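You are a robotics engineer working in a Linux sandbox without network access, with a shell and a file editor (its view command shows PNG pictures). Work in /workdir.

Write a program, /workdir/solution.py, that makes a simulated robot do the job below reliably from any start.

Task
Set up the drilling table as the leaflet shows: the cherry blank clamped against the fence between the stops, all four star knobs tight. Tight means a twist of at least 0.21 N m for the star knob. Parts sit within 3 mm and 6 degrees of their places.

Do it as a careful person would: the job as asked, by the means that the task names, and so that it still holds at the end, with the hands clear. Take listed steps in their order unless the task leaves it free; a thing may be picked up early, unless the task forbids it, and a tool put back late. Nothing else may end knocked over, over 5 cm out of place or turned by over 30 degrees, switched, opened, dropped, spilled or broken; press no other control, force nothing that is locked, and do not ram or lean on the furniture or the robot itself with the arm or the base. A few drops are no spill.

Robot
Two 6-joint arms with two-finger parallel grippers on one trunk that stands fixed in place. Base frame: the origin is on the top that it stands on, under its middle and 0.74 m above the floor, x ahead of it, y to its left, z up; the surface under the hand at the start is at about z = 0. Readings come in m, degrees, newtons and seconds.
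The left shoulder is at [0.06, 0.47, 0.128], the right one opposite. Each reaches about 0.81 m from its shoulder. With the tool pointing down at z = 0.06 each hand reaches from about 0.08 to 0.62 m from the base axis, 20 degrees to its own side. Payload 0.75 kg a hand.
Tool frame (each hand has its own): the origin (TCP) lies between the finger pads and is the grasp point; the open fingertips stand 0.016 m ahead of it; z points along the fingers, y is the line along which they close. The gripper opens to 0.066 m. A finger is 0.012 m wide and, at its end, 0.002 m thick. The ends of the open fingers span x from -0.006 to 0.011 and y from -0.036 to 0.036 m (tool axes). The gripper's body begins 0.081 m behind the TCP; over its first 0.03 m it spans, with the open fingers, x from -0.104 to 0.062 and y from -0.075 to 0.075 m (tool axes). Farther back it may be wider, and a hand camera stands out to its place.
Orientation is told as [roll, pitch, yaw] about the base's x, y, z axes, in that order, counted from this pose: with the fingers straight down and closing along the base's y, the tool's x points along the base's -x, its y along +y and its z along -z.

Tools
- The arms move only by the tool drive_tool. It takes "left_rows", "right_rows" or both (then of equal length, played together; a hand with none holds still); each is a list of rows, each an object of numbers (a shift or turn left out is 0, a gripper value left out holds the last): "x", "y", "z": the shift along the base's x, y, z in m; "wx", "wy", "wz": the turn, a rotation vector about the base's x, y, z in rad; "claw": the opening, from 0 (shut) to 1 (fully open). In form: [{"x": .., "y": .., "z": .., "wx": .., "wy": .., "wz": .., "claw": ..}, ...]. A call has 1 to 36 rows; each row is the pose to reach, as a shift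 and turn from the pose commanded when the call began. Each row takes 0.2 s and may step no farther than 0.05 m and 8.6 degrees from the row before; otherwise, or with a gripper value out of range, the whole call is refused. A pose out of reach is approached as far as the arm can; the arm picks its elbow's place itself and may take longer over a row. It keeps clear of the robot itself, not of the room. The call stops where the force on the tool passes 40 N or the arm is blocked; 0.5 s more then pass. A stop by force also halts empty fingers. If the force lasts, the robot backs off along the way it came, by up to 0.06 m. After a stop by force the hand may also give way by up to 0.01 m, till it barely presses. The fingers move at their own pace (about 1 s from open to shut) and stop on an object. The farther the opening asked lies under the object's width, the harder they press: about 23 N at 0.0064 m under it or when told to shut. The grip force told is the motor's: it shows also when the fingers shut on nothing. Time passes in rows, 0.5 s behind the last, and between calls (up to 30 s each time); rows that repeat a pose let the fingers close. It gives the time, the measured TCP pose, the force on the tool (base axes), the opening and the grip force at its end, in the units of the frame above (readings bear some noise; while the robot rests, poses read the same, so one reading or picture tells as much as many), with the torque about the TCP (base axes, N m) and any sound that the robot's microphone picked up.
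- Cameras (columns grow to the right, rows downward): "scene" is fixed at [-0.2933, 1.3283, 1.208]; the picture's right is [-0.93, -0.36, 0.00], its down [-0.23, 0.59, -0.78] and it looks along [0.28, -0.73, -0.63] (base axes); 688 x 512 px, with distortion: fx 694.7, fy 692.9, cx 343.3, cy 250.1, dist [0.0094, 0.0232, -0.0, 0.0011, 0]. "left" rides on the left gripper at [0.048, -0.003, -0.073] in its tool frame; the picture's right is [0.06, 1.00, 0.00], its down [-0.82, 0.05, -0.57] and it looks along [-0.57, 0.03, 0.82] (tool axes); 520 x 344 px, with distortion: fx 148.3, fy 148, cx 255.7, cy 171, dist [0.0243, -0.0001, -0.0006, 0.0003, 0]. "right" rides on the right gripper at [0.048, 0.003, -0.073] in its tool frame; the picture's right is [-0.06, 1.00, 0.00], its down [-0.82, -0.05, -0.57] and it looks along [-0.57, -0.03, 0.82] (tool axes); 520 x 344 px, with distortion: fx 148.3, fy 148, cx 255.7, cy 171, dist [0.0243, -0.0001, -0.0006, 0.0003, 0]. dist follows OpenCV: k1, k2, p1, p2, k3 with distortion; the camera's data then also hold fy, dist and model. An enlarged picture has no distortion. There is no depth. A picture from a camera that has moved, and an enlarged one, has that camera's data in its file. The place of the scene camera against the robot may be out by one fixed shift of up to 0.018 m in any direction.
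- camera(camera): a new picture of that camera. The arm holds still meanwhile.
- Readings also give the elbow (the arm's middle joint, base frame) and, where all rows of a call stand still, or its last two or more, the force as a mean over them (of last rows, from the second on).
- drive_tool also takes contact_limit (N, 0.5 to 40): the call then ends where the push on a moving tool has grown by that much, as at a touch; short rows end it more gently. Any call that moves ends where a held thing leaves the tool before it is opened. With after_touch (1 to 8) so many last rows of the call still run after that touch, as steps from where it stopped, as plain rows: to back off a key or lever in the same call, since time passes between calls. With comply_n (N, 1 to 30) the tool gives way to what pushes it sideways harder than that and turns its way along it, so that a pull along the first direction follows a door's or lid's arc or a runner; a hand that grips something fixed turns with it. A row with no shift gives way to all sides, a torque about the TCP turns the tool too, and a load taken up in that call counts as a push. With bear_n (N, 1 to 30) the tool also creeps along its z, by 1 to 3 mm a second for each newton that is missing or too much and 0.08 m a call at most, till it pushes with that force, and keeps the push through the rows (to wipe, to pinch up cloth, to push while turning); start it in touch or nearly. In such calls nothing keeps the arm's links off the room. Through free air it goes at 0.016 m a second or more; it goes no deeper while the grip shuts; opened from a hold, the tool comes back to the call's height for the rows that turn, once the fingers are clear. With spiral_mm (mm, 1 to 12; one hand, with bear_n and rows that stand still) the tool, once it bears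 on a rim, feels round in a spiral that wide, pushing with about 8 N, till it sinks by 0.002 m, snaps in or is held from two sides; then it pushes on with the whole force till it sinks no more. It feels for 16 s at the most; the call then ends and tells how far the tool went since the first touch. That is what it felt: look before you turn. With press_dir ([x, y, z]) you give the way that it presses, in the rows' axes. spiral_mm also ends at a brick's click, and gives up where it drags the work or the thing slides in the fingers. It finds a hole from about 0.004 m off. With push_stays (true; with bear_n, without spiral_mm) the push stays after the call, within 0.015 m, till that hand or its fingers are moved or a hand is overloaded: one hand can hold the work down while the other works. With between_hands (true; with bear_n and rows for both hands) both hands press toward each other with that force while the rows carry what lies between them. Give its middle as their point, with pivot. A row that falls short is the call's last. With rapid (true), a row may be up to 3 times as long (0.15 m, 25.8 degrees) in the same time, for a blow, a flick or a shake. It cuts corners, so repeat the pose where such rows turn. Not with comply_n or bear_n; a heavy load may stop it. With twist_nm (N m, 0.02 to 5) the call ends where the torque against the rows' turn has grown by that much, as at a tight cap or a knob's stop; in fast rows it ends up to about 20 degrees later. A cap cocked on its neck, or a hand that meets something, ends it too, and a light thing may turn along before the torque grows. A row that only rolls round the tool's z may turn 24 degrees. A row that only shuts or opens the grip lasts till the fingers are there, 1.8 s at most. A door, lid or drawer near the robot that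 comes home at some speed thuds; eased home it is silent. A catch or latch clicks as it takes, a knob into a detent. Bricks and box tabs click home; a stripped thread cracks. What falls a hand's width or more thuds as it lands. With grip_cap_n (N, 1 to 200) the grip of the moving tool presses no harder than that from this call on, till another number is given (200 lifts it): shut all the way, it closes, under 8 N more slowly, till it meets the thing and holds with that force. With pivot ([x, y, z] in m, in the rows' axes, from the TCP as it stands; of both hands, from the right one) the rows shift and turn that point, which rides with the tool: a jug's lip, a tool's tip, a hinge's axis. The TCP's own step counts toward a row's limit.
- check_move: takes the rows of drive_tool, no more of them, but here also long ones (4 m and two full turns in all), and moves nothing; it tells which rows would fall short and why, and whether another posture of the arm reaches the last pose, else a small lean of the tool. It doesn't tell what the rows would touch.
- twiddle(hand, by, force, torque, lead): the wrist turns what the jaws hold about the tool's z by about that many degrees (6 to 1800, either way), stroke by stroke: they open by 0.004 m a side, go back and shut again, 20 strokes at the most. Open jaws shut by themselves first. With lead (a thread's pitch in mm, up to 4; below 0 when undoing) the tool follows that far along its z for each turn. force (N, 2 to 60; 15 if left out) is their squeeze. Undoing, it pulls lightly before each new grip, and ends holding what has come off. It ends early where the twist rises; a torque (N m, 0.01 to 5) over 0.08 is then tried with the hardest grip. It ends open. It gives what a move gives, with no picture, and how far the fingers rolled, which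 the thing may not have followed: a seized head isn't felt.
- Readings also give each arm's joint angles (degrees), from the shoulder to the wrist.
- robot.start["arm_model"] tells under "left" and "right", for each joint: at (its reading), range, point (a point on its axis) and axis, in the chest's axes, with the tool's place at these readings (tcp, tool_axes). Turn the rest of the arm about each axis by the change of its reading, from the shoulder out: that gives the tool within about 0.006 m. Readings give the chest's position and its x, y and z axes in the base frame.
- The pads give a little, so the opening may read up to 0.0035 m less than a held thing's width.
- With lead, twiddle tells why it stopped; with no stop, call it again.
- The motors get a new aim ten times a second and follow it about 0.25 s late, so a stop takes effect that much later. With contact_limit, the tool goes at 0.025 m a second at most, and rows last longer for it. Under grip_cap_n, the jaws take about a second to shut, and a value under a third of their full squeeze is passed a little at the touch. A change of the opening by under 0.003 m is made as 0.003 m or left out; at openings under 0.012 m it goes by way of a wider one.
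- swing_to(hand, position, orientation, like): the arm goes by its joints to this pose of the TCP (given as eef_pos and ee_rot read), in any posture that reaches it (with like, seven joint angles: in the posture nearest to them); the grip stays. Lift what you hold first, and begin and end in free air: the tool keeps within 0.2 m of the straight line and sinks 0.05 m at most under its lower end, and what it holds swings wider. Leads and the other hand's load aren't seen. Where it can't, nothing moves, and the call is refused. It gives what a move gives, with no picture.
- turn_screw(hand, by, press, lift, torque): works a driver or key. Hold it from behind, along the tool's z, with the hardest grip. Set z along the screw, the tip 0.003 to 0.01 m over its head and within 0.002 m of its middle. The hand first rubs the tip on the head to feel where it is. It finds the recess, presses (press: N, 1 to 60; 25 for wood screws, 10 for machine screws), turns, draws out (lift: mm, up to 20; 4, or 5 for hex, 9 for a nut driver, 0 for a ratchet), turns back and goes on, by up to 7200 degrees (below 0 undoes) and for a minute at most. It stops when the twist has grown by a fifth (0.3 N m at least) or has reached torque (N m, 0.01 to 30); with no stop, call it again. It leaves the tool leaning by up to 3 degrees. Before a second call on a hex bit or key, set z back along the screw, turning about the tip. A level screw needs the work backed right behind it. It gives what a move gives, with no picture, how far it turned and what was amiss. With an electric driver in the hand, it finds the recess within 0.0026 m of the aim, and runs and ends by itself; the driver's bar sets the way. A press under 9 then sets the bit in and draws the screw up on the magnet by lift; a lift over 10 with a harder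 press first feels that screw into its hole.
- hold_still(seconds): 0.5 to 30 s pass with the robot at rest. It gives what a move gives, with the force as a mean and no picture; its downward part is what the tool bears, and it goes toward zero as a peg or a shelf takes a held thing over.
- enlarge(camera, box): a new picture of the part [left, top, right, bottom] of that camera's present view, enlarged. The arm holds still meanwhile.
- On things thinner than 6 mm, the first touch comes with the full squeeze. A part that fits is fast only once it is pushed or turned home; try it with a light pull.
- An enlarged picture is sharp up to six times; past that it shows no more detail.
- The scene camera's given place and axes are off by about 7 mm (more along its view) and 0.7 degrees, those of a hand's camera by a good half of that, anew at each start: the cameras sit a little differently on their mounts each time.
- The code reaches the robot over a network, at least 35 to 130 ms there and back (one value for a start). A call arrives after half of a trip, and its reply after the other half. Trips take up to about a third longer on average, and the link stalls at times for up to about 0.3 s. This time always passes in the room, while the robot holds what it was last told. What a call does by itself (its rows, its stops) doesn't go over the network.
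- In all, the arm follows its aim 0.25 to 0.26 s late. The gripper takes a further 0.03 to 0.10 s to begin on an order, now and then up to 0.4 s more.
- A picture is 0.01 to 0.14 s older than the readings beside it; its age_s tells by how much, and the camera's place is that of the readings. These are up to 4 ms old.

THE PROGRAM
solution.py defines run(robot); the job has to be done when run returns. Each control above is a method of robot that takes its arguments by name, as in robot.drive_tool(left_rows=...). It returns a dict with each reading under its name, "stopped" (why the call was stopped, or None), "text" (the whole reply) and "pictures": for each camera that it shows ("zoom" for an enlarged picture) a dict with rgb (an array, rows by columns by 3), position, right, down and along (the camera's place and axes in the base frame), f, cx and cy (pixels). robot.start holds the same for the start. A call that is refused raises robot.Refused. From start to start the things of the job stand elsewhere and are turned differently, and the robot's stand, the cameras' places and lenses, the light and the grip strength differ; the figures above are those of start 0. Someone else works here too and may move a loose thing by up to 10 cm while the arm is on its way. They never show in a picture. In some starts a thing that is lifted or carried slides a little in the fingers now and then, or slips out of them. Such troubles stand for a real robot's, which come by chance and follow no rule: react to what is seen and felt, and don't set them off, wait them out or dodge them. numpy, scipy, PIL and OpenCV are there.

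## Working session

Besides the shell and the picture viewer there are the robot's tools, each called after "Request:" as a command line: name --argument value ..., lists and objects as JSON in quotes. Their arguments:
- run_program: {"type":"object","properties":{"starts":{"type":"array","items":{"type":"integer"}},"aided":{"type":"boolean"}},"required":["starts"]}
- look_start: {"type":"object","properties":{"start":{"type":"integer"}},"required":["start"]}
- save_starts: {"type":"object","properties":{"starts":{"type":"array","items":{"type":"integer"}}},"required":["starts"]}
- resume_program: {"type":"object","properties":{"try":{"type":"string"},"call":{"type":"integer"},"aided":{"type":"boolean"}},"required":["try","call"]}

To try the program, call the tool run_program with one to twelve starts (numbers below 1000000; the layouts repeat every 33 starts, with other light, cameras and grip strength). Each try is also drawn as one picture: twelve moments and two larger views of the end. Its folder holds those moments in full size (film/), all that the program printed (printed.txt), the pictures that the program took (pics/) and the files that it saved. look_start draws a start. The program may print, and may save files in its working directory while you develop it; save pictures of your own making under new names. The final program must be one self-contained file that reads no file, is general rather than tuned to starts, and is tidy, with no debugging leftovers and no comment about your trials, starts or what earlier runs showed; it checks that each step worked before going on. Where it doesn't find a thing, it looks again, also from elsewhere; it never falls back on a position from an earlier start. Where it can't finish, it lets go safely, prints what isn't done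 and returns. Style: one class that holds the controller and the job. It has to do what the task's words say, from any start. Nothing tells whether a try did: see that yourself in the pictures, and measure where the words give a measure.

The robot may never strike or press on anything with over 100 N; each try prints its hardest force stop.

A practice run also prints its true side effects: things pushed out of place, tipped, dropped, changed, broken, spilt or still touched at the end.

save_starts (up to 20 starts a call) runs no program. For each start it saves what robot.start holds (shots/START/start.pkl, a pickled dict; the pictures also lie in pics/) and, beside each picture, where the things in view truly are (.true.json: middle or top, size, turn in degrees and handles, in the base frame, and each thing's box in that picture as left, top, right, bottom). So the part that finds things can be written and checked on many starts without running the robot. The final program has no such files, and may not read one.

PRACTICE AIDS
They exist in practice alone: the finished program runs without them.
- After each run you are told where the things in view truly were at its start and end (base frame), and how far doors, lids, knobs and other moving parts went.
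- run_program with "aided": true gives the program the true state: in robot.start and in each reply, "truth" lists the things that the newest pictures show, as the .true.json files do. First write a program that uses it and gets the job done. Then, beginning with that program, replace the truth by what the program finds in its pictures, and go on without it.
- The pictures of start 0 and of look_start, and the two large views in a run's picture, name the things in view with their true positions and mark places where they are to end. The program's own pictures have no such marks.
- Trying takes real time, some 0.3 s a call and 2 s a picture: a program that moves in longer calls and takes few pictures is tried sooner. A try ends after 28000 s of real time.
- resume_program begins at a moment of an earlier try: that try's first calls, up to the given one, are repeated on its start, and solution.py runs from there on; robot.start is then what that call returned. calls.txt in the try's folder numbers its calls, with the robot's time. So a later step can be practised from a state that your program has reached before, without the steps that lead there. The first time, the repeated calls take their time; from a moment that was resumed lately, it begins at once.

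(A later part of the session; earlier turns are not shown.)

```bash
cd /workdir; cat src/40_job.py
```

```text
# ---------------------------------------------------------------- the job

class Unfinished(Exception):
    """A step of the leaflet could not be done."""


def make_seat(model, pose, entry=0.0):
    """Where a part belongs, and how many millimetres above that its fit begins."""
    return Record(model=model, poses=alike(model, pose), entry=entry * MM)


def nearest(poses, pose):
    """The one of these poses that is turned most like the other."""
    return min(poses, key=lambda each: norm(gap(each, pose)[3:]))


def sits(part, seat):
    miss = gap(nearest(seat.poses, part.pose), part.pose)
    return norm(miss[:2]) < 2.8 * MM and abs(miss[2]) < 3.5 * MM and norm(miss[3:]) < (11 if part.model is KNOB else 5) * DEG


class DrillingTableJob:
    """Drives both arms, keeps track of the parts and works through the leaflet."""

    def __init__(self, robot):
        self.robot = robot
        self.readings = robot.start
        self.arms = [make_arm(robot.start, hand) for hand in ("left", "right")]
        self.table = None
        self.leaflet, self.parts, self.landmarks = [], [], []
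        self.upset = set()     # the names of the parts that may have fallen over
        self.busy = self.arms[1]
        for arm in self.arms:
            self.update(arm)
            arm.command = arm.joints + play(arm, arm.joints)[0]

    # ------------------------------------------------------------ moving

    def update(self, arm):
        rough = np.radians(self.readings[arm.name + "_joint angles"])[MOVING]
        exact = backward(arm, read_pose(self.readings, arm.name), rough)
        arm.joints = rough if exact is None else exact
        arm.opening = self.readings[arm.name + "_grip_width"]

    def pose(self, arm):
        return true_pose(arm, arm.joints)

    def send(self, arm, aims, opening=None, **options):
        """Commands these joint angles, each in as few rows as may be; tells whether they all ran."""
        commands = [arm.command]
        for aim in aims:
            step = gap(forward(arm, commands[-1])[0], forward(arm, aim)[0])
            count = int(max(norm(step[:3]) / 0.035, norm(step[3:]) / (8 * DEG))) + 1
            commands += list(np.linspace(commands[-1], aim, count + 1)[1:])
        for first in range(1, len(commands), 36):
            chunk = commands[first:first + 36]
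            self.readings = self.robot.drive_tool(**rows_for(arm, chunk, opening), **options)
            arm.command = chunk[-1]
            for each in self.arms:
                self.update(each)
            if self.readings["stopped"] or any("out of reach" in key for key in self.readings):
                middle, half = play(arm, arm.joints)
                arm.command, arm.moves = arm.joints + np.clip(0, middle - half, middle + half), 0
                return False
        return True

    def allows(self, arm, path, opening):
        """Asks the robot whether the arm could follow this path without meeting the robot's own body."""
        commands = lead(arm, path)
        del commands[-5:-1]
        while len(commands) > 36:
            del commands[:len(commands) - 16:2]
        return not any("fall short" in key for key in self.robot.check_move(**rows_for(arm, commands, opening)))

    def drive(self, arm, path, touching=False, **options):
        """Leads the joints through a list of angles; tells whether nothing stopped them."""
        commands = lead(arm, path)
        if "twist_nm" in options:     # a stop by torque takes its axis from the first row, which has to be a plain turn
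            commands[0] = arm.command + (path[0] - arm.joints) / 2
        if not self.send(arm, commands, **options):
            return False
        if not touching:
            arm.moves += 1
            arm.command = arm.command + max(1 / arm.moves, 0.35) * (arm.joints - path[-1])
        return True

    def follow(self, arm, poses, **options):
        """Moves the tool through poses that lie close together."""
        path = path_through(arm, poses, arm.joints)
        return path is not None and self.drive(arm, path, **options)

    def straight(self, arm, goal, stride=0.012, **options):
        return self.follow(arm, line(self.pose(arm), goal, stride), **options)

    def settle(self, arm, goal, tolerance, **options):
        """Moves straight to the goal, and again while the tool ends beside it."""
        for _ in range(4):
            if not self.straight(arm, goal, **options) or norm(gap(self.pose(arm), goal)[:3] * (1, 1, 0.3)) < tolerance:
                return

    def route(self, arm, goal):
        """Joint angles that lead up, across above all low things, and down to the goal.

        Where the leaflet or the robot's stand is in the way, the hand crosses nearer to its shoulder or farther ahead.
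        """
        start, points = self.pose(arm), hand_points(arm.opening, arm.grip, arm.held and arm.held.model)
        up, down, tall = aloft(arm, start, points), aloft(arm, goal, points), [(STAND, np.eye(4))] + self.leaflet
        for retreat, ahead in [(0.0, 0.0)] + [way * step for step in np.arange(0.04, 0.25, 0.04) for way in np.eye(2)]:
            ends = [joints_for(arm, aloft(arm, shift(ahead) @ pose, points, retreat)) for pose in (up, down)]
            if ends[0] is None or ends[1] is None:
                continue
            first, last = (true_pose(arm, joints) for joints in ends)
            count = int(max(norm(gap(first, last)[:3]) / 0.025, np.abs(ends[1] - ends[0]).max() / (5 * DEG))) + 2
            across = [aloft(arm, true_pose(arm, joints), points) for joints in np.linspace(*ends, count)]
            path = path_through(arm, line(start, up, 0.025) + line(up, first, 0.025)[:-1] + across[:-1]
                                + line(last, down, 0.025) + line(down, goal, 0.025), arm.joints)
            if path:
                room = [clearance(carry(true_pose(arm, joints), points), tall) for joints in [arm.joints] + path]
                if min(room) > min(20 * MM, room[0] - 3 * MM, room[-1] - 3 * MM):
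                    return path
        return None

    def call_on(self, arm):
        """Gets the other arm out of this one's way."""
        if self.busy not in (None, arm):
            self.park(self.busy)
        arm.trim = np.zeros(6)

    def travel(self, arm, goal, **options):
        """Goes to a pose through free air."""
        self.call_on(arm)
        self.busy, path = arm, self.route(arm, goal)
        return path is not None and self.drive(arm, path, **options)

    def park(self, arm):
        self.travel(arm, tool_pose((0.27, 0.44 * arm.side, 0.24), 0.0))
        self.busy = None

    def claw(self, arm, opening):
        """Eases whatever push the hand has, and then moves the fingers."""
        middle, half = play(arm, arm.joints)
        if np.any(np.abs(arm.command - arm.joints - middle) > 0.5 * half + 0.2 * DEG):
            self.send(arm, [arm.joints + middle])
        self.send(arm, [arm.command], opening)

    # ------------------------------------------------------------ looking

    def eye(self, arm):
        return self.pose(arm) @ from_vector(arm.errors[6:12]) @ arm.mount

    def picture(self, arm):
        view = make_view(self.robot.camera(camera=arm.name)["pictures"][arm.name], self.eye(arm), arm.balance)
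        view.masks = self.masks(arm)
        return view

    def close_up(self, arm, view, points):
        """An enlarged view of these points."""
        pixels = np.clip(project(view, points)[0], 0, view.size)
        half = view.size * np.clip(np.max(np.ptp(pixels, axis=0) / view.size) * 0.62, 0.18, 0.4)
        middle = np.clip((pixels.min(0) + pixels.max(0)) / 2, half, view.size - half)
        reply = self.robot.enlarge(camera=arm.name, box=[int(side) for side in np.r_[middle - half, middle + half]])
        close = make_view(reply["pictures"]["zoom"], view.pose, arm.balance)
        close.masks = view.masks
        return close

    def masks(self, arm):
        return [(finger_model(arm.opening, 1.5), self.pose(arm)), (STAND, np.eye(4))]

    def things(self, *without):
        """All that is known to stand on the bench or to be held."""
        for arm in self.arms:
            if arm.held:
                arm.held.pose = self.pose(arm) @ arm.grip
        bodies = [(part.model, part.pose) for part in self.parts if part not in without]
        return bodies + self.leaflet + ([] if TABLE in without else [(TABLE, self.table)])

    # ------------------------------------------------------------ calibrating

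    def find_fingers(self, arm):
        """Learns where the camera sits from where it sees the fingers."""
        tool, fingers = self.pose(arm), [(finger_model(arm.opening), self.pose(arm))]
        wide = self.picture(arm)
        wide.masks = []
        views = [wide, self.close_up(arm, wide, carry(tool, fingers[0][0].points))]
        fit = max((refine(views, fingers, tool, doubt_of(4.5, 0.3), start=start) for spread in (4, 8)
                   for start in search(wide, fingers, tool, doubt_of(spread, 0.3), keep=5)), key=lambda each: each.share)
        if fit.share > 0.8:
            arm.mount = inverse(tool) @ inverse(fit.move) @ tool @ arm.mount
        return fit.share > 0.8

    def whiten(self, arm, view):
        """Learns the camera's colour cast from the grey bench."""
        hide(view, view.masks)
        colours, shown = seen_from_above(view, GROUND)
        colours = colours[shown > 0]
        tints = tint(colours)
        counts, reds, greens = np.histogram2d(*tints.T, bins=41, range=[(-0.3, 0.3)] * 2,
                                              weights=colours.mean(1) < np.percentile(colours.mean(1), 70))
        red, green = np.unravel_index(cv2.GaussianBlur(counts, (0, 0), 1.5).argmax(), counts.shape)
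        bench = np.median(colours[np.linalg.norm(tints - (reds[red], greens[green]), axis=1) < 0.05], 0)
        arm.balance = arm.balance * bench.mean() / bench

    def learn(self, arm, fit):
        """Corrects the arm's errors by a fit of the table, and trims away what they leave unexplained."""
        before = true_pose(arm, arm.joints) @ from_vector(arm.errors[6:12])
        seen = inverse(fit.move) @ before
        arm.trim = np.zeros(6)
        noise = fit.doubt + doubt_of(0.5, 0.12)
        start = arm.errors
        for _ in range(3):
            rates = error_rates(arm)
            miss = to_vector(inverse(self.pose(arm) @ from_vector(arm.errors[6:12])) @ seen) + rates @ (arm.errors - start)
            gain = arm.doubt @ rates.T @ np.linalg.inv(rates @ arm.doubt @ rates.T + noise)
            arm.errors = start + gain @ miss
        arm.doubt = arm.doubt - gain @ rates @ arm.doubt
        arm.doubt = (arm.doubt + arm.doubt.T) / 2
        arm.trim = gap(self.pose(arm), seen @ inverse(from_vector(arm.errors[6:12])))

    def sight_table(self, arm, views):
        """Places the hand and its views by the edges of the table and of what is fast on it; tells whether that worked."""
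        arm.doubt[12:, 12:] += doubt_of((0.3, 0.3, 0), (0, 0, 0.03))     # the table may slide a little
        bodies = [(TABLE, self.table)] + [(part.model, part.pose) for part in self.landmarks]
        rates, others = error_rates(arm), self.things(TABLE, *self.landmarks)
        for doubt in (doubt_of(1.2, 0.3), doubt_of(6, 1.5)):
            fit = match(views, bodies, self.pose(arm), 4 * rates @ arm.doubt @ rates.T + doubt, others)
            if fit.share > 0.6 and fit.count >= 60:
                break
        else:
            return False
        self.learn(arm, fit)
        for view in views:
            view.pose, view.masks = self.eye(arm), self.masks(arm)
        return True

    def find_table(self, arm):
        """The arm's first sight of the table, which may be anywhere ahead of the robot."""
        for x, y in ((0.33, 0.06), (0.25, 0.02), (0.38, 0.16), (0.25, 0.2), (0.3, -0.03)):
            pose = tool_pose((x, y * arm.side, 0.23), 0.0, 10 * DEG)
            if not (self.travel(arm, pose, opening=FULL_OPENING) and self.find_fingers(arm)):
                continue
            self.whiten(arm, self.picture(arm))
            view = self.picture(arm)
            hide(view, view.masks)
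            places = [place for z in np.arange(-45, 46, 15) for place in spot([view], TABLE, TABLE.lyings[0], GROUND + z * MM * Z, [], 2)]
            fits = [(match([view], [(TABLE, pose)], raised(pose, TOP * MM), doubt_of(10, (4, 4, 3)), enough=1.0), pose)
                    for _, spotted in sorted(places, key=lambda pair: -pair[0])[:4] for pose in ways_to_lie(TABLE, spotted)]
            fit, pose = max(fits, key=lambda pair: pair[0].share, default=(None, None))
            if fit and fit.share > 0.78:
                if self.table is None:
                    self.table = flat(*pose[:2, 3], heading(pose))
                self.learn(arm, Record(move=fit.move @ pose @ inverse(self.table), doubt=doubt_of(1, 0.3)))
                return True
        return False

    def calibrate(self, arm):
        """Looks at the table from all round, so that the arm's errors can be told apart."""
        outward = self.table[:2, 3] - arm.shoulder[:2]
        bearing = np.arctan2(outward[1], outward[0])
        views = []
        for back, aside, height, yaw, tilt, roll in ((0.14, 0.0, 0.17, 0, 0, 0), (0.11, 0.07, 0.16, -70, 0, 10),
                                                     (0.12, 0.02, 0.15, -130, -12, 0), (0.20, 0.0, 0.14, 0, 28, -12),
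                                                     (0.11, -0.07, 0.16, 70, 0, -10), (0.12, -0.02, 0.15, 130, -12, 0),
                                                     (0.08, 0.0, 0.14, 0, 15, 12)):
            place = carry(flat(*arm.shoulder[:2], bearing), (min(norm(outward) - back, 0.5), aside, height))
            if self.travel(arm, tool_pose(place, bearing + yaw * DEG, tilt * DEG) @ turn(X, roll * DEG)):
                view = self.picture(arm)
                if self.sight_table(arm, [view]):
                    views.append(view)
        if views and not self.leaflet:
            self.find_leaflet(views)
        if arm is self.arms[0]:
            drift = flat(*arm.errors[12:14], arm.errors[17])
            self.table = inverse(drift) @ self.table
            self.leaflet = [(model, inverse(drift) @ pose) for model, pose in self.leaflet]
            arm.errors[12:] = to_vector(inverse(drift) @ from_vector(arm.errors[12:]))
        return len(views) >= 3

    # ------------------------------------------------------------ finding the parts

    def find_leaflet(self, views):
        """The leaflet's easel stands somewhere behind the table, where the hands have to keep clear of it."""
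        views = sorted(views, key=lambda view: -view.pose[0, 2])[:4]
        fits = []
        for y in np.arange(-0.16, 0.17, 0.08):
            pose = self.table @ shift(0.17, y)
            fits.append(match(views, [(LEAFLET, pose)], pose, doubt_of((30, 35, 1), (0.3, 0.3, 8)), self.things(), 1.0))
            fits[-1].pose = fits[-1].move @ pose
        fit = max(fits, key=lambda each: each.share * min(each.count, 150))
        if fit.share > 0.6:
            self.leaflet = [(LEAFLET, fit.pose)]

    def survey_views(self, arm):
        """Pictures of the arm's side of the bench, from above."""
        views = []
        for bearing, reach, tilt in ((5, 0.27, -28), (60, 0.27, -28), (110, 0.27, -28), (78, 0.40, -15), (40, 0.40, -15),
                                     (5, 0.40, -15), (15, 0.51, 0), (48, 0.51, 0), (76, 0.51, 0)):
            bearing *= -arm.side * DEG
            for nearer in (0.0, 0.05, 0.1):
                place = carry(flat(*arm.shoulder[:2], bearing), (reach - nearer, 0, 0.2))
                pose = tool_pose(place, bearing, tilt * DEG + nearer * 3)
                if clearance(carry(pose, hand_points(FULL_OPENING)), self.leaflet) > 25 * MM:
                    if self.travel(arm, pose, opening=FULL_OPENING):
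                        views.append(self.picture(arm))
                    break
        return views

    def ground(self):
        """The places of the bench and of the table's top."""
        ground = GROUND.copy()
        ground[np.all(np.abs(carry(inverse(self.table), GROUND)[..., :2]) < TABLE.corners.max(0)[:2], -1), 2] = TOP * MM
        return ground

    def sightings(self, views, model, lyings, keep, former):
        """The poses in which the views seem to show parts of this kind, the likeliest first."""
        others, found = self.things(), []
        places = [place for lying in lyings for place in spot(views, model, lying, self.ground(), others + [(STAND, np.eye(4))], keep)]
        for score, pose in places + [(0.2, part.pose) for part in former if part.model is model]:
            fits = [identify([view], model, pose, doubt_of((4, 4, 2), (1, 1, 5)), others) for view in best_views(views, model, pose)[:2]]
            fit = max(fits, key=lambda each: each.share * (each.count > 12))
            if fit.share > (0.6 if len(lyings) == 1 else 0.3):
                found.append((fit.share + score / 2, fit.pose))
        return [pose for _, pose in sorted(found, key=lambda pair: -pair[0])]

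    def take_stock(self, views):
        """Finds anew all parts that are not fitted yet. Those of a kind that may have fallen over get a close look."""
        former = [part for part in self.parts if not part.fitted]
        self.parts = [part for part in self.parts if part.fitted]
        for view in views:
            hide(view, view.masks + self.things())
        for model, number in sorted(KIT, key=lambda pair: pair[0].name in self.upset):
            missing, upset, tried = number - sum(part.model is model for part in self.parts), model.name in self.upset, []
            for pose in self.sightings(views, model, model.lyings[:None if upset else 1], missing + 4, former) if missing else []:
                known = [(part.model, part.pose) for part in self.parts if part.model is model or not part.fitted]
                part = Record(model=model, pose=pose, fitted=model is RACK)
                if missing and len(tried) < 8 and stands_free(model, pose, known + tried):
                    tried.append((model, pose))
                    if not upset or self.look_over(part, self.recognise):
                        self.parts.append(part)
                        missing -= 1
                        for view in views:
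                            hide(view, [(model, part.pose)])

    def survey(self):
        arms = sorted(self.arms, key=lambda arm: arm is not self.busy)
        self.take_stock([view for arm in arms for view in self.survey_views(arm)])
```

```bash
cd /workdir; cat src/50_pick.py
```

```text
    # ------------------------------------------------------------ choosing grips

    def options(self, model, poses, rise, *without):
        """The arms and grips that can hold a part at any of these poses, each with its effort."""
        others, found = self.things(*without) + [(STAND, np.eye(4))], []
        for number, grip in enumerate(grips(model)):
            points = hand_points(grip.opening)
            found += [Record(cost=effort(arm, pose @ grip.tool, rise, points, others), key=(arm.name, number), arm=arm,
                             grip=grip, tool=pose @ grip.tool) for arm in self.arms for pose in poses]
        return sorted((option for option in found if option.cost < np.inf), key=lambda option: option.cost)

    def efforts(self, model, poses, rise):
        """For each arm and grip, the least effort with which it holds a part at one of these poses."""
        return {option.key: option.cost for option in self.options(model, poses, rise)[::-1]}

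    def resting_places(self, model):
        """Free places within the reach of both arms, where a part can wait for a new grip."""
        places = [self.table @ flat(x * MM, y * MM, yaw * DEG, z * MM) @ shift(*-model.middle * (1, 1, 0))
                  for x, y, z in ((-65, 0, TOP), (-165, 0, 0), (-165, 90, 0), (-165, -90, 0))
                  for yaw in range(0, 360 // model.symmetry, 30)]
        others = self.things() + [(STAND, np.eye(4))]
        return [pose for pose in places if clearance(carry(raised(pose, 20 * MM), model.points), others) > 12 * MM
                and clearance(carry(raised(pose, 5 * MM), model.points), others) > 4 * MM]

    def can_take(self, arm, tool, lift, opening):
        """Whether the arm gets to this pose from above, and back."""
        self.call_on(arm)
        above = withdrawn(tool, lift)
        path = self.route(arm, above)
        dip = path and path_through(arm, line(above, tool, 10 * MM) + line(tool, above, 10 * MM), path[-1])
        return bool(dip) and self.allows(arm, path + dip, opening)

    def plan(self, seat, parts, failed):
        """The easiest way to get one of these parts to the seat, if need be by way of a resting place.

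        failed lists the arms and grips that have let the job down; they count as harder.
        """
        model = seat.model
        ends = self.efforts(model, seat.poses, seat.entry + 6 * MM)
        takes = [(part, take) for part in parts for take in self.options(model, alike(model, part.pose), 45 * MM, part)]

        def plans():
            for part, take in takes:
                cost = take.cost + take.grip.cost + sum((take.key[0] == key[0]) + 2 * (take.key == key) for key in failed)
                yield Record(cost=cost + 1.5 * ends.get(take.key, np.inf), part=part, take=take, via=None)
                for pose, rests, onward in halts:
                    yield Record(cost=cost + rests.get(take.key, np.inf) + onward + 6, part=part, take=take, via=pose)

        halts, refused = [], []
        for limit in (15, 1000):
            for plan in sorted(plans(), key=lambda each: each.cost):
                take = plan.take
                if plan.cost < limit and take not in refused:
                    if self.can_take(take.arm, take.tool, take.grip.lift, take.grip.opening):
                        return plan
                    refused.append(take)
            for pose in [] if halts or not takes else self.resting_places(model):
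                rests = self.efforts(model, alike(model, pose), 45 * MM)
                halts.append((pose, rests, min((rests[key] + 1.5 * ends[key] for key in rests if key in ends), default=np.inf)))
        return None

    # ------------------------------------------------------------ picking up

    def views_of(self, arm, model, pose):
        """A wide and a close view of a part; where the table is near, it places the hand first."""
        wide = self.picture(arm)
        views = [wide, self.close_up(arm, wide, carry(pose, model.corners))]
        if np.all(np.abs(carry(inverse(self.table), pose[:3, 3])[:2]) < TABLE.corners.max(0)[:2]):
            self.sight_table(arm, views)
        return views

    def examine(self, arm, part, doubt=doubt_of((4, 4, 2), (1.5, 1.5, 4))):
        """Measures a part from close by; tells whether it is there."""
        fit = identify(self.views_of(arm, part.model, part.pose), part.model, part.pose, doubt, self.things(part))
        if fit.share > 0.45:
            part.pose = fit.pose
        return fit.share > 0.45

    def recognise(self, arm, part):
        """Finds from close by how a part lies that may have fallen over; tells whether it is there."""
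        model, others, ground = part.model, self.things(part), self.ground()
        views = self.views_of(arm, model, part.pose)
        hide(views[0], views[0].masks + others)
        middle, reach = carry(part.pose, model.middle), int(model.radius / CELL) + 24
        cell = ((middle - ground[0, 0]) / CELL).astype(int)
        ground = ground[max(cell[0] - reach, 0):cell[0] + reach, max(cell[1] - reach, 0):cell[1] + reach]
        poses = [pose for lying in model.lyings for _, pose in spot(views[:1], model, lying, ground, others, 2)
                 if norm((carry(pose, model.middle) - middle)[:2]) < 15 * MM + model.radius / 2]
        fits = [identify(views, model, pose, doubt_of((4, 4, spread), (spread, spread, 6)), others)
                for pose in [part.pose] + poses for spread in (2, 9)]
        fit = max(fits, key=lambda each: each.share)
        if fit.share > 0.55:
            part.pose = fit.pose
        return fit.share > 0.55

    def look_over(self, part, look):
        """Looks at a part from above, if need be from several sides; tells whether that found it."""
        middle, points = carry(part.pose, part.model.middle), hand_points(FULL_OPENING)
        others, stations = self.things() + [(STAND, np.eye(4))], []
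        for arm in self.arms:
            bearing = np.arctan2(*(middle - arm.shoulder)[1::-1])
            for yaw in bearing + np.array([0, -60, 60]) * DEG:
                ways = []
                for back, tilt, height in product((0.03, 0.08), (5, 25, -20), (0.075, 0.1, 0.13)):
                    tool = tool_pose(carry(flat(*middle[:2], yaw, middle[2]), (-back, 0, height)), yaw, tilt * DEG)
                    if clearance(carry(tool, points), others) > 15 * MM:
                        ways.append((effort(arm, tool, 0, points, others) + 40 * (height + back) + 2 * (arm is not self.busy), arm, tool))
                stations += sorted(ways, key=lambda way: way[0])[:1]
        stations = sorted((way for way in stations if way[0] < np.inf), key=lambda way: way[0])
        return any(self.travel(arm, tool, opening=FULL_OPENING) and look(arm, part) for _, arm, tool in stations[:2])

    def check_grip(self, arm):
        """Measures how the part lies in the fingers; tells whether it is still there."""
        part = arm.held
        if abs(arm.opening - arm.width) > 7 * MM:
            return False
        views = self.views_of(arm, part.model, self.held_pose(arm))
        tool = self.pose(arm)
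        fits = []
        for doubt in (doubt_of((3, 1, 3), (1.5, 6, 2)), doubt_of((7, 1, 7), (2, 16, 3))):
            if not fits or fits[0].share < 0.5:
                fits.append(match(views, [(part.model, tool @ arm.grip)], tool @ shift(*PAD - 6 * MM * Z), doubt,
                                  self.things(part), 0.65))
        fit = max(fits, key=lambda each: each.share - 0.1 * (each is not fits[0]))
        if fit.share > 0.35:
            arm.grip = inverse(tool) @ fit.move @ tool @ arm.grip
        return fit.share > 0.35

    def pick(self, plan):
        """Goes to the part, looks at it again and lifts it; tells whether the hand holds it."""
        part, arm, grip, lift = plan.part, plan.take.arm, plan.take.grip, plan.take.grip.lift
        if not self.travel(arm, withdrawn(plan.take.tool, lift), opening=grip.opening):
            return False
        if not self.examine(arm, part):
            self.survey()
            return False
        tool = nearest([pose @ grip.tool for pose in alike(part.model, part.pose)], plan.take.tool)
        change = gap(plan.take.tool, tool)
        if norm(change[:3]) > 12 * MM or norm(change[3:]) > 12 * DEG:
            return False
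        self.settle(arm, withdrawn(tool, lift - 14 * MM), 1.5 * MM)
        self.straight(arm, tool, 6 * MM)
        if norm(gap(self.pose(arm), tool)[:3]) > 2.5 * MM:
            self.straight(arm, tool, touching=True)
        if norm(gap(self.pose(arm), tool)[:3]) < 6 * MM:
            self.claw(arm, 0.0)
            arm.held, arm.width, arm.grip, arm.source = part, grip.width, inverse(grip.tool), tool @ inverse(grip.tool)
            if abs(arm.opening - grip.width) < 7 * MM:
                self.straight(arm, withdrawn(tool, 35 * MM))
                if self.check_grip(arm):
                    return True
                if abs(arm.opening - grip.width) < 7 * MM:
                    self.straight(arm, tool)
            arm.held = None
            self.claw(arm, grip.opening)
        self.straight(arm, withdrawn(tool, lift))
        return False

    # ------------------------------------------------------------ putting down

    def held_pose(self, arm):
        return self.pose(arm) @ arm.grip

    def approach(self, arm, seat):
        """Carries the held part to just above the seat, by sight; gives the pose that it is to sink to."""
        points, others = hand_points(arm.width + 10 * MM), self.things(arm.held)
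        goal = min(seat.poses, key=lambda pose: effort(arm, pose @ inverse(arm.grip), seat.entry + 6 * MM, points, others))
        if not self.travel(arm, raised(goal, seat.entry + 9 * MM) @ inverse(arm.grip)):
            return None
        for _ in range(2):
            if not self.check_grip(arm):
                return None
            self.settle(arm, raised(goal, seat.entry + 4 * MM) @ inverse(arm.grip), 0.9 * MM)
        return goal

    def height(self, arm, goal):
        return gap(goal, self.held_pose(arm))[2]

    def lower(self, arm, goal, level):
        """Lowers the held part, in steps too short to press hard, to this height; tells whether it got there."""
        left, stalls = self.height(arm, goal), 0
        while left > level + 0.5 * MM and stalls < (1 if left < level + 2.5 * MM else 2):
            step = 4.5 * MM if level else np.clip(left - 10 * MM, 4.5 * MM, 10 * MM)
            aim = raised(goal, max(left - step, level - 3 * MM))
            if not self.straight(arm, aim @ inverse(arm.grip), step / 2, touching=True):
                return False
            before, left = left, self.height(arm, goal)
            stalls = stalls + 1 if before - left < 1.2 * MM else 0
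        return left < level + 2.5 * MM

    def feel(self, arm, goal, size):
        """Slides the held part round a spiral while it rests lightly, so that it drops into its fit."""
        centre, twist = raised(goal, self.height(arm, goal) - 2 * MM), min(size / arm.held.model.radius, 3 * DEG)
        poses = []
        for angle in np.linspace(0, 6 * np.pi, 29):
            swell = min(angle / (3 * np.pi), 1, 6 - angle / np.pi)
            poses.append(centre @ flat(*swell * np.array([size * np.cos(angle), size * np.sin(angle), twist * np.sin(1.6 * angle)])))
        self.follow(arm, [pose @ inverse(arm.grip) for pose in poses], touching=True)

    def sink(self, arm, seat, goal):
        """Brings the held part through the mouth of its seat and home; tells whether it is seen to sit there."""
        for attempt in range(7):
            aim = goal @ flat(*0.6 * MM * np.sqrt(attempt) * np.array([np.cos(2.4 * attempt), np.sin(2.4 * attempt)]))
            for level in [seat.entry - 5 * MM] * int(10 * MM < seat.entry < self.height(arm, goal) + 5 * MM) + [0]:
                if not self.lower(arm, aim, level):
                    self.feel(arm, aim, (2.0 + 0.3 * attempt) * MM)
                    self.lower(arm, aim, level)
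                if not self.check_grip(arm):
                    return False
                tilt = lean(inverse(goal) @ self.held_pose(arm))
                if self.height(arm, goal) > level + 3 * MM or tilt > 4 * DEG:
                    break
            else:
                return True
            clear = min(self.height(arm, goal) + 4 * MM + tilt * arm.held.model.radius, seat.entry + 6 * MM)
            self.straight(arm, raised(self.pose(arm), max(clear - self.height(arm, goal), 3 * MM)), touching=True)
            self.settle(arm, raised(aim, clear) @ inverse(arm.grip), 1.2 * MM, touching=clear < seat.entry + 3 * MM)
        return False

    def let_go(self, arm):
        """Opens the fingers and draws them off the part."""
        part, tool = arm.held, self.pose(arm)
        part.pose, arm.held = tool @ arm.grip, None
        self.claw(arm, max(arm.width, arm.opening) + (16 if part.model is KNOB else 9) * MM)
        self.straight(arm, withdrawn(tool, 22 * MM + part.pose[2, 3] + part.model.top * MM - carry(tool, PAD)[2]))

    def put_back(self, arm):
        """Sets down by touch alone whatever the fingers still hold, where it came from."""
        if arm.opening > 4 * MM and self.travel(arm, raised(arm.source, 30 * MM) @ inverse(arm.grip)):
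            self.lower(arm, arm.source, 0)
        self.let_go(arm)

    def deliver(self, plan, seat):
        """Takes a part to the seat, or to the plan's resting place; tells whether all went as planned."""
        part, arm = plan.part, plan.take.arm
        if not self.pick(plan):
            return False
        seat = seat if plan.via is None else make_seat(part.model, plan.via)
        goal = self.approach(arm, seat)
        sunk = goal is not None and self.sink(arm, seat, goal)
        lost = arm.opening < 4 * MM
        if sunk:
            self.let_go(arm)
        else:
            self.put_back(arm)
        if lost or not self.examine(arm, part):
            self.survey()
        return sunk and sits(part, seat)

    def install(self, seat):
        """Fits one of the loose parts into the seat; gives that part."""
        failed, searches = [], 0
        while len(failed) < 10 and searches < 3:
            parts = [part for part in self.parts if part.model is seat.model and not part.fitted]
            there = [part for part in parts if norm(gap(seat.poses[0], part.pose)[:2]) < 20 * MM]
            if there and sits(there[0], seat):
                there[0].fitted = True
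                return there[0]
            plan = self.plan(seat, there or parts, failed)
            if plan is None:
                searches += 1
                self.survey()
            elif not self.deliver(plan, seat):
                failed.append(plan.take.key)
        raise Unfinished(f"the {seat.model.name} is not in its place")
```

```bash
cd /workdir; cat src/60_knob.py
```

```text
    # ------------------------------------------------------------ tightening

    def choose_stroke(self, knob, seat):
        """The arm, its pose at the knob, and how far it can swing round the knob to either side."""
        others, points, strokes = self.things(knob) + [(STAND, np.eye(4))], hand_points(KNOB_OPENING), []
        middle = carry(seat, 15 * MM * Z)
        for arm in self.arms:
            bearing = np.arctan2(*(middle - arm.shoulder)[1::-1])
            for tilt in np.array([0, 12, 18, 24, 30, 36, 42]) * DEG:
                tool, worst = tool_pose(middle, bearing, tilt) @ shift(z=-8 * MM), 0.0
                for swing in np.arange(0, 61 if tilt else 121, 15):
                    worst = max(worst, *(effort(arm, turn(Z, side * swing * DEG, middle) @ tool, 4 * MM, points, others)
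                                         for side in (-1, 1)))
                    if swing and swing % 30 == 0 and worst < np.inf:
                        strokes.append(Record(cost=worst + 180 / swing, arm=arm, tool=tool, swing=swing * DEG))
        return min(strokes, key=lambda stroke: stroke.cost, default=None)

    def twist(self, arm, axis, angle, stride, torque):
        """Turns the gripped knob clockwise about an axis in the tool's frame, till it resists with this torque."""
        tool = self.pose(arm)
        poses = [raised(turn(Z, -step, carry(tool, axis)), -PITCH * step / (2 * np.pi)) @ tool
                 for step in np.linspace(0, angle, int(angle / stride) + 2)[1:]]
        return self.follow(arm, poses, touching=True, twist_nm=torque)

    def screw(self, knob, seat):
        """Turns a knob down its stud, stroke by stroke, and tightens it; tells whether it is down and tight."""
        stroke = self.choose_stroke(knob, seat)
        if stroke is None or not self.travel(stroke.arm, withdrawn(stroke.tool, 40 * MM), opening=KNOB_OPENING):
            return False
        arm, middle, notch = stroke.arm, seat[:3, 3], 2 * np.pi / KNOB.symmetry
        if not self.examine(arm, knob):
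            return False
        self.settle(arm, withdrawn(stroke.tool, 25 * MM), 1.2 * MM)
        self.straight(arm, stroke.tool, 6 * MM)
        axis = carry(inverse(stroke.tool), middle)
        phase, seated, tight = heading(knob.pose @ inverse(stroke.tool @ DOWN)) + notch / 2, False, False
        for _ in range(60):
            reach = min(stroke.swing + 10 * DEG, notch / 2 + 10 * DEG if seated else np.inf)
            now, start = heading(self.pose(arm) @ inverse(stroke.tool)), reach - (reach - phase) % notch
            tools = [turn(Z, angle, middle) @ stroke.tool for angle in np.linspace(now, start, int(abs(start - now) / (7.5 * DEG)) + 2)]
            self.follow(arm, tools[1:])
            if norm(gap(self.pose(arm), tools[-1])[:3] * (1, 1, 0.4)) > 1.6 * MM:
                self.settle(arm, tools[-1], 1.4 * MM)
            self.claw(arm, 0.0)
            width = arm.opening
            if not 26 * MM < width < 41 * MM:
                break
            if seated:
                tight = not self.twist(arm, axis, 22 * DEG, 1.2 * DEG, TIGHT) or arm.opening > width + 0.8 * MM
                seated = False
            else:
                seated = not self.twist(arm, axis, start + stroke.swing, 6 * DEG, TIGHT / 2)
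            phase, held = heading(self.pose(arm) @ inverse(stroke.tool)), arm.opening > 26 * MM
            self.claw(arm, KNOB_OPENING)
            if tight or not held:
                break
        self.straight(arm, withdrawn(self.pose(arm), 35 * MM), opening=KNOB_OPENING)
        return self.examine(arm, knob) and tight and held and gap(seat, knob.pose)[2] < 4.5 * MM

    def fit_knob(self, x, y, z):
        seat = self.table @ shift(x * MM, y * MM, z * MM)
        start = make_seat(KNOB, raised(seat, THREAD), 6.3)
        start.poses = [start.poses[0] @ turn(Z, angle * DEG) for angle in range(0, 360, 15)]
        knob = self.install(start)
        if not any(self.screw(knob, seat) for _ in range(3)):
            raise Unfinished("a star knob is not tight")

    # ------------------------------------------------------------ sliding the blank home

    def push(self, part, start, distance, opening):
        """Pushes a part with the fingertips along the x axis of start, which lies on its side; gives the arm."""
        others, points, ways = self.things(part) + [(STAND, np.eye(4))], hand_points(opening), []
        for arm in self.arms:
            for yaw, tilt in [(0, tilt) for tilt in range(0, 49, 6)] + [(180, -tilt) for tilt in range(0, 49, 6)]:
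                tool = tool_pose((0, 0, 7 * MM), yaw * DEG, tilt * DEG) @ shift(*-PAD)
                edge = carry(tool, finger_model(opening).points)
                tool = start @ shift(-edge[edge[:, 2] < part.model.top * MM, 0].max()) @ tool
                poses = [shift(*start[:3, 0] * step) @ tool for step in (-7 * MM, distance)]
                ways.append((max(effort(arm, pose, 25 * MM, points, others) for pose in poses), arm, tool))
        cost, arm, tool = min(ways, key=lambda way: way[0])
        way = start[:3, 0]
        behind = shift(*-way * 7 * MM) @ tool
        if cost == np.inf or not self.travel(arm, raised(behind, 30 * MM), opening=opening):
            raise Unfinished(f"the {part.model.name} is out of reach")
        self.sight_table(arm, [self.picture(arm)])
        self.settle(arm, raised(behind, 18 * MM), 1.5 * MM)
        self.straight(arm, behind, 6 * MM)
        done = -7 * MM
        while done < distance - 0.5 * MM:
            before = done
            self.straight(arm, shift(*way * min(done + 4 * MM, distance + 1 * MM)) @ tool, 2 * MM, touching=True)
            done = gap(tool, self.pose(arm))[:3] @ way
            if done - before < 0.8 * MM:
                break
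        back = shift(*-way * 6 * MM) @ self.pose(arm)
        self.follow(arm, line(self.pose(arm), back, 3 * MM) + line(back, raised(back, 40 * MM), 10 * MM))
        part.pose = shift(*way * max(done, 0)) @ part.pose
        return arm

    def blank_home(self):
        """Where the blank belongs: against the fence, midway between the stops."""
        fence = self.fitted(FENCE)[0].pose
        sideways = np.mean([carry(inverse(fence), stop.pose[:3, 3])[1] for stop in self.fitted(STOP)])
        return fence @ shift(-FENCE.corners[:, 0].max() - BLANK.corners[:, 0].max(), sideways)

    def lies_home(self, blank):
        miss = inverse(self.blank_home()) @ blank.pose
        return miss[0, 3] - abs(wrap(heading(miss), np.pi)) * BLANK.corners[:, 1].max() > -2 * MM

    def slide_home(self, blank):
        """Pushes the blank in between the stops till it is seen to lie against the fence."""
        home, (half_x, half_y, _) = self.blank_home(), BLANK.corners.max(0)
        for _ in range(4):
            short = -(inverse(home) @ blank.pose)[0, 3]
            arm = self.push(blank, home @ shift(-short - half_x), short + 3 * MM, FULL_OPENING)
            for pose in (blank.pose, *(blank.pose @ turn(Z, yaw * DEG) for yaw in (-4, 4))):
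                blank.pose = pose
                if self.examine(arm, blank):
                    break
            else:
                self.look_over(blank, self.examine)
            if self.lies_home(blank):
                return
            miss = inverse(home) @ blank.pose
            skew = wrap(heading(miss), np.pi)
            if abs(skew) > 1.2 * DEG:     # a corner has caught on a stop
                side = np.sign(skew)
                end = home @ flat(*miss[:2, 3], skew) @ flat(-4 * MM, side * half_y, -side * np.pi / 2)
                self.examine(self.push(blank, end, max(side * miss[1, 3], 0) + 1.5 * MM, 0.0), blank)
        raise Unfinished("the blank does not lie against the fence")

    # ------------------------------------------------------------ the leaflet's steps

    def seat(self, model, x, y, z, entry):
        return make_seat(model, self.table @ shift(x * MM, y * MM, z * MM), entry)

    def fitted(self, model):
        return [part for part in self.parts if part.model is model and part.fitted]

    def prepare(self):
        for arm in self.arms:
            if not (self.find_table(arm) and self.calibrate(arm)):
                raise Unfinished("the drilling table was not found")
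        self.survey()

    def fit_insert(self):
        self.install(self.seat(INSERT, 20, 0, TOP - 18, 18))

    def fit_fence(self):
        seat = self.seat(FENCE, REAR, 0, TOP, REAR_TIP - TOP)
        self.install(seat).pose = seat.poses[0]

    def tighten_fence(self):
        for y in both(TRACK):
            self.fit_knob(REAR, y, TOP + FENCE.top)
        self.examine(self.busy, self.fitted(FENCE)[0], doubt_of((0.6, 0.6, 0.02), (0.01, 0.01, 0.4)))     # its play on the studs
        self.landmarks = self.fitted(FENCE)

    def fit_stops(self):
        for y in both(PIN):
            self.install(make_seat(STOP, self.fitted(FENCE)[0].pose @ shift(y=y * MM), FENCE.top))

    def fit_blank(self):
        """The blank is set down ahead of the stops, where the fingers have room, and slid from there."""
        self.slide_home(self.install(make_seat(BLANK, self.blank_home() @ shift(-27 * MM))))

    def fit_risers(self):
        for y in both(TRACK):
            self.install(self.seat(RISER, FRONT, y, TOP - 5, FRONT_TIP - TOP + 5))

    def fit_clamps(self):
        for y in both(TRACK):
            self.install(self.seat(CLAMP, FRONT, y, TOP + BLANK.top, FRONT_TIP - TOP - BLANK.top))

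    def tighten_clamps(self):
        blank = self.fitted(BLANK)[0]
        if self.look_over(blank, self.examine) and not self.lies_home(blank):
            self.slide_home(blank)
        for y in both(TRACK):
            self.fit_knob(FRONT, y, TOP + BLANK.top + CLAMP.top)

    def check_result(self):
        blank = self.fitted(BLANK)[0]
        if not (self.look_over(blank, self.examine) and self.lies_home(blank)):
            raise Unfinished("the clamped blank is not seen to lie against the fence")

    def stand_down(self):
        """Sets down whatever is still held and takes the hands away."""
        for arm in self.arms:
            if arm.held:
                self.put_back(arm)
        if self.busy:
            self.send(self.busy, [self.busy.command], max(self.busy.opening, KNOB_OPENING))
            self.park(self.busy)

    def work(self):
        steps = {"find the table and the parts": self.prepare, "fit the backer insert": self.fit_insert,
                 "fit the fence": self.fit_fence, "tighten the fence's knobs": self.tighten_fence,
                 "fit the stops": self.fit_stops, "lay the blank against the fence": self.fit_blank,
                 "fit the risers": self.fit_risers, "fit the hold-down arms": self.fit_clamps,
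                 "tighten the arms' knobs": self.tighten_clamps, "check the result": self.check_result}
        try:
            for name in list(steps):
                steps[name]()
                del steps[name]
            print("The drilling table is set up.")
        except (Unfinished, ValueError, self.robot.Refused) as trouble:
            print(f"Stopped: {trouble}. Not done: {'; '.join(steps)}.")
        self.stand_down()


def run(robot):
    DrillingTableJob(robot).work()
```

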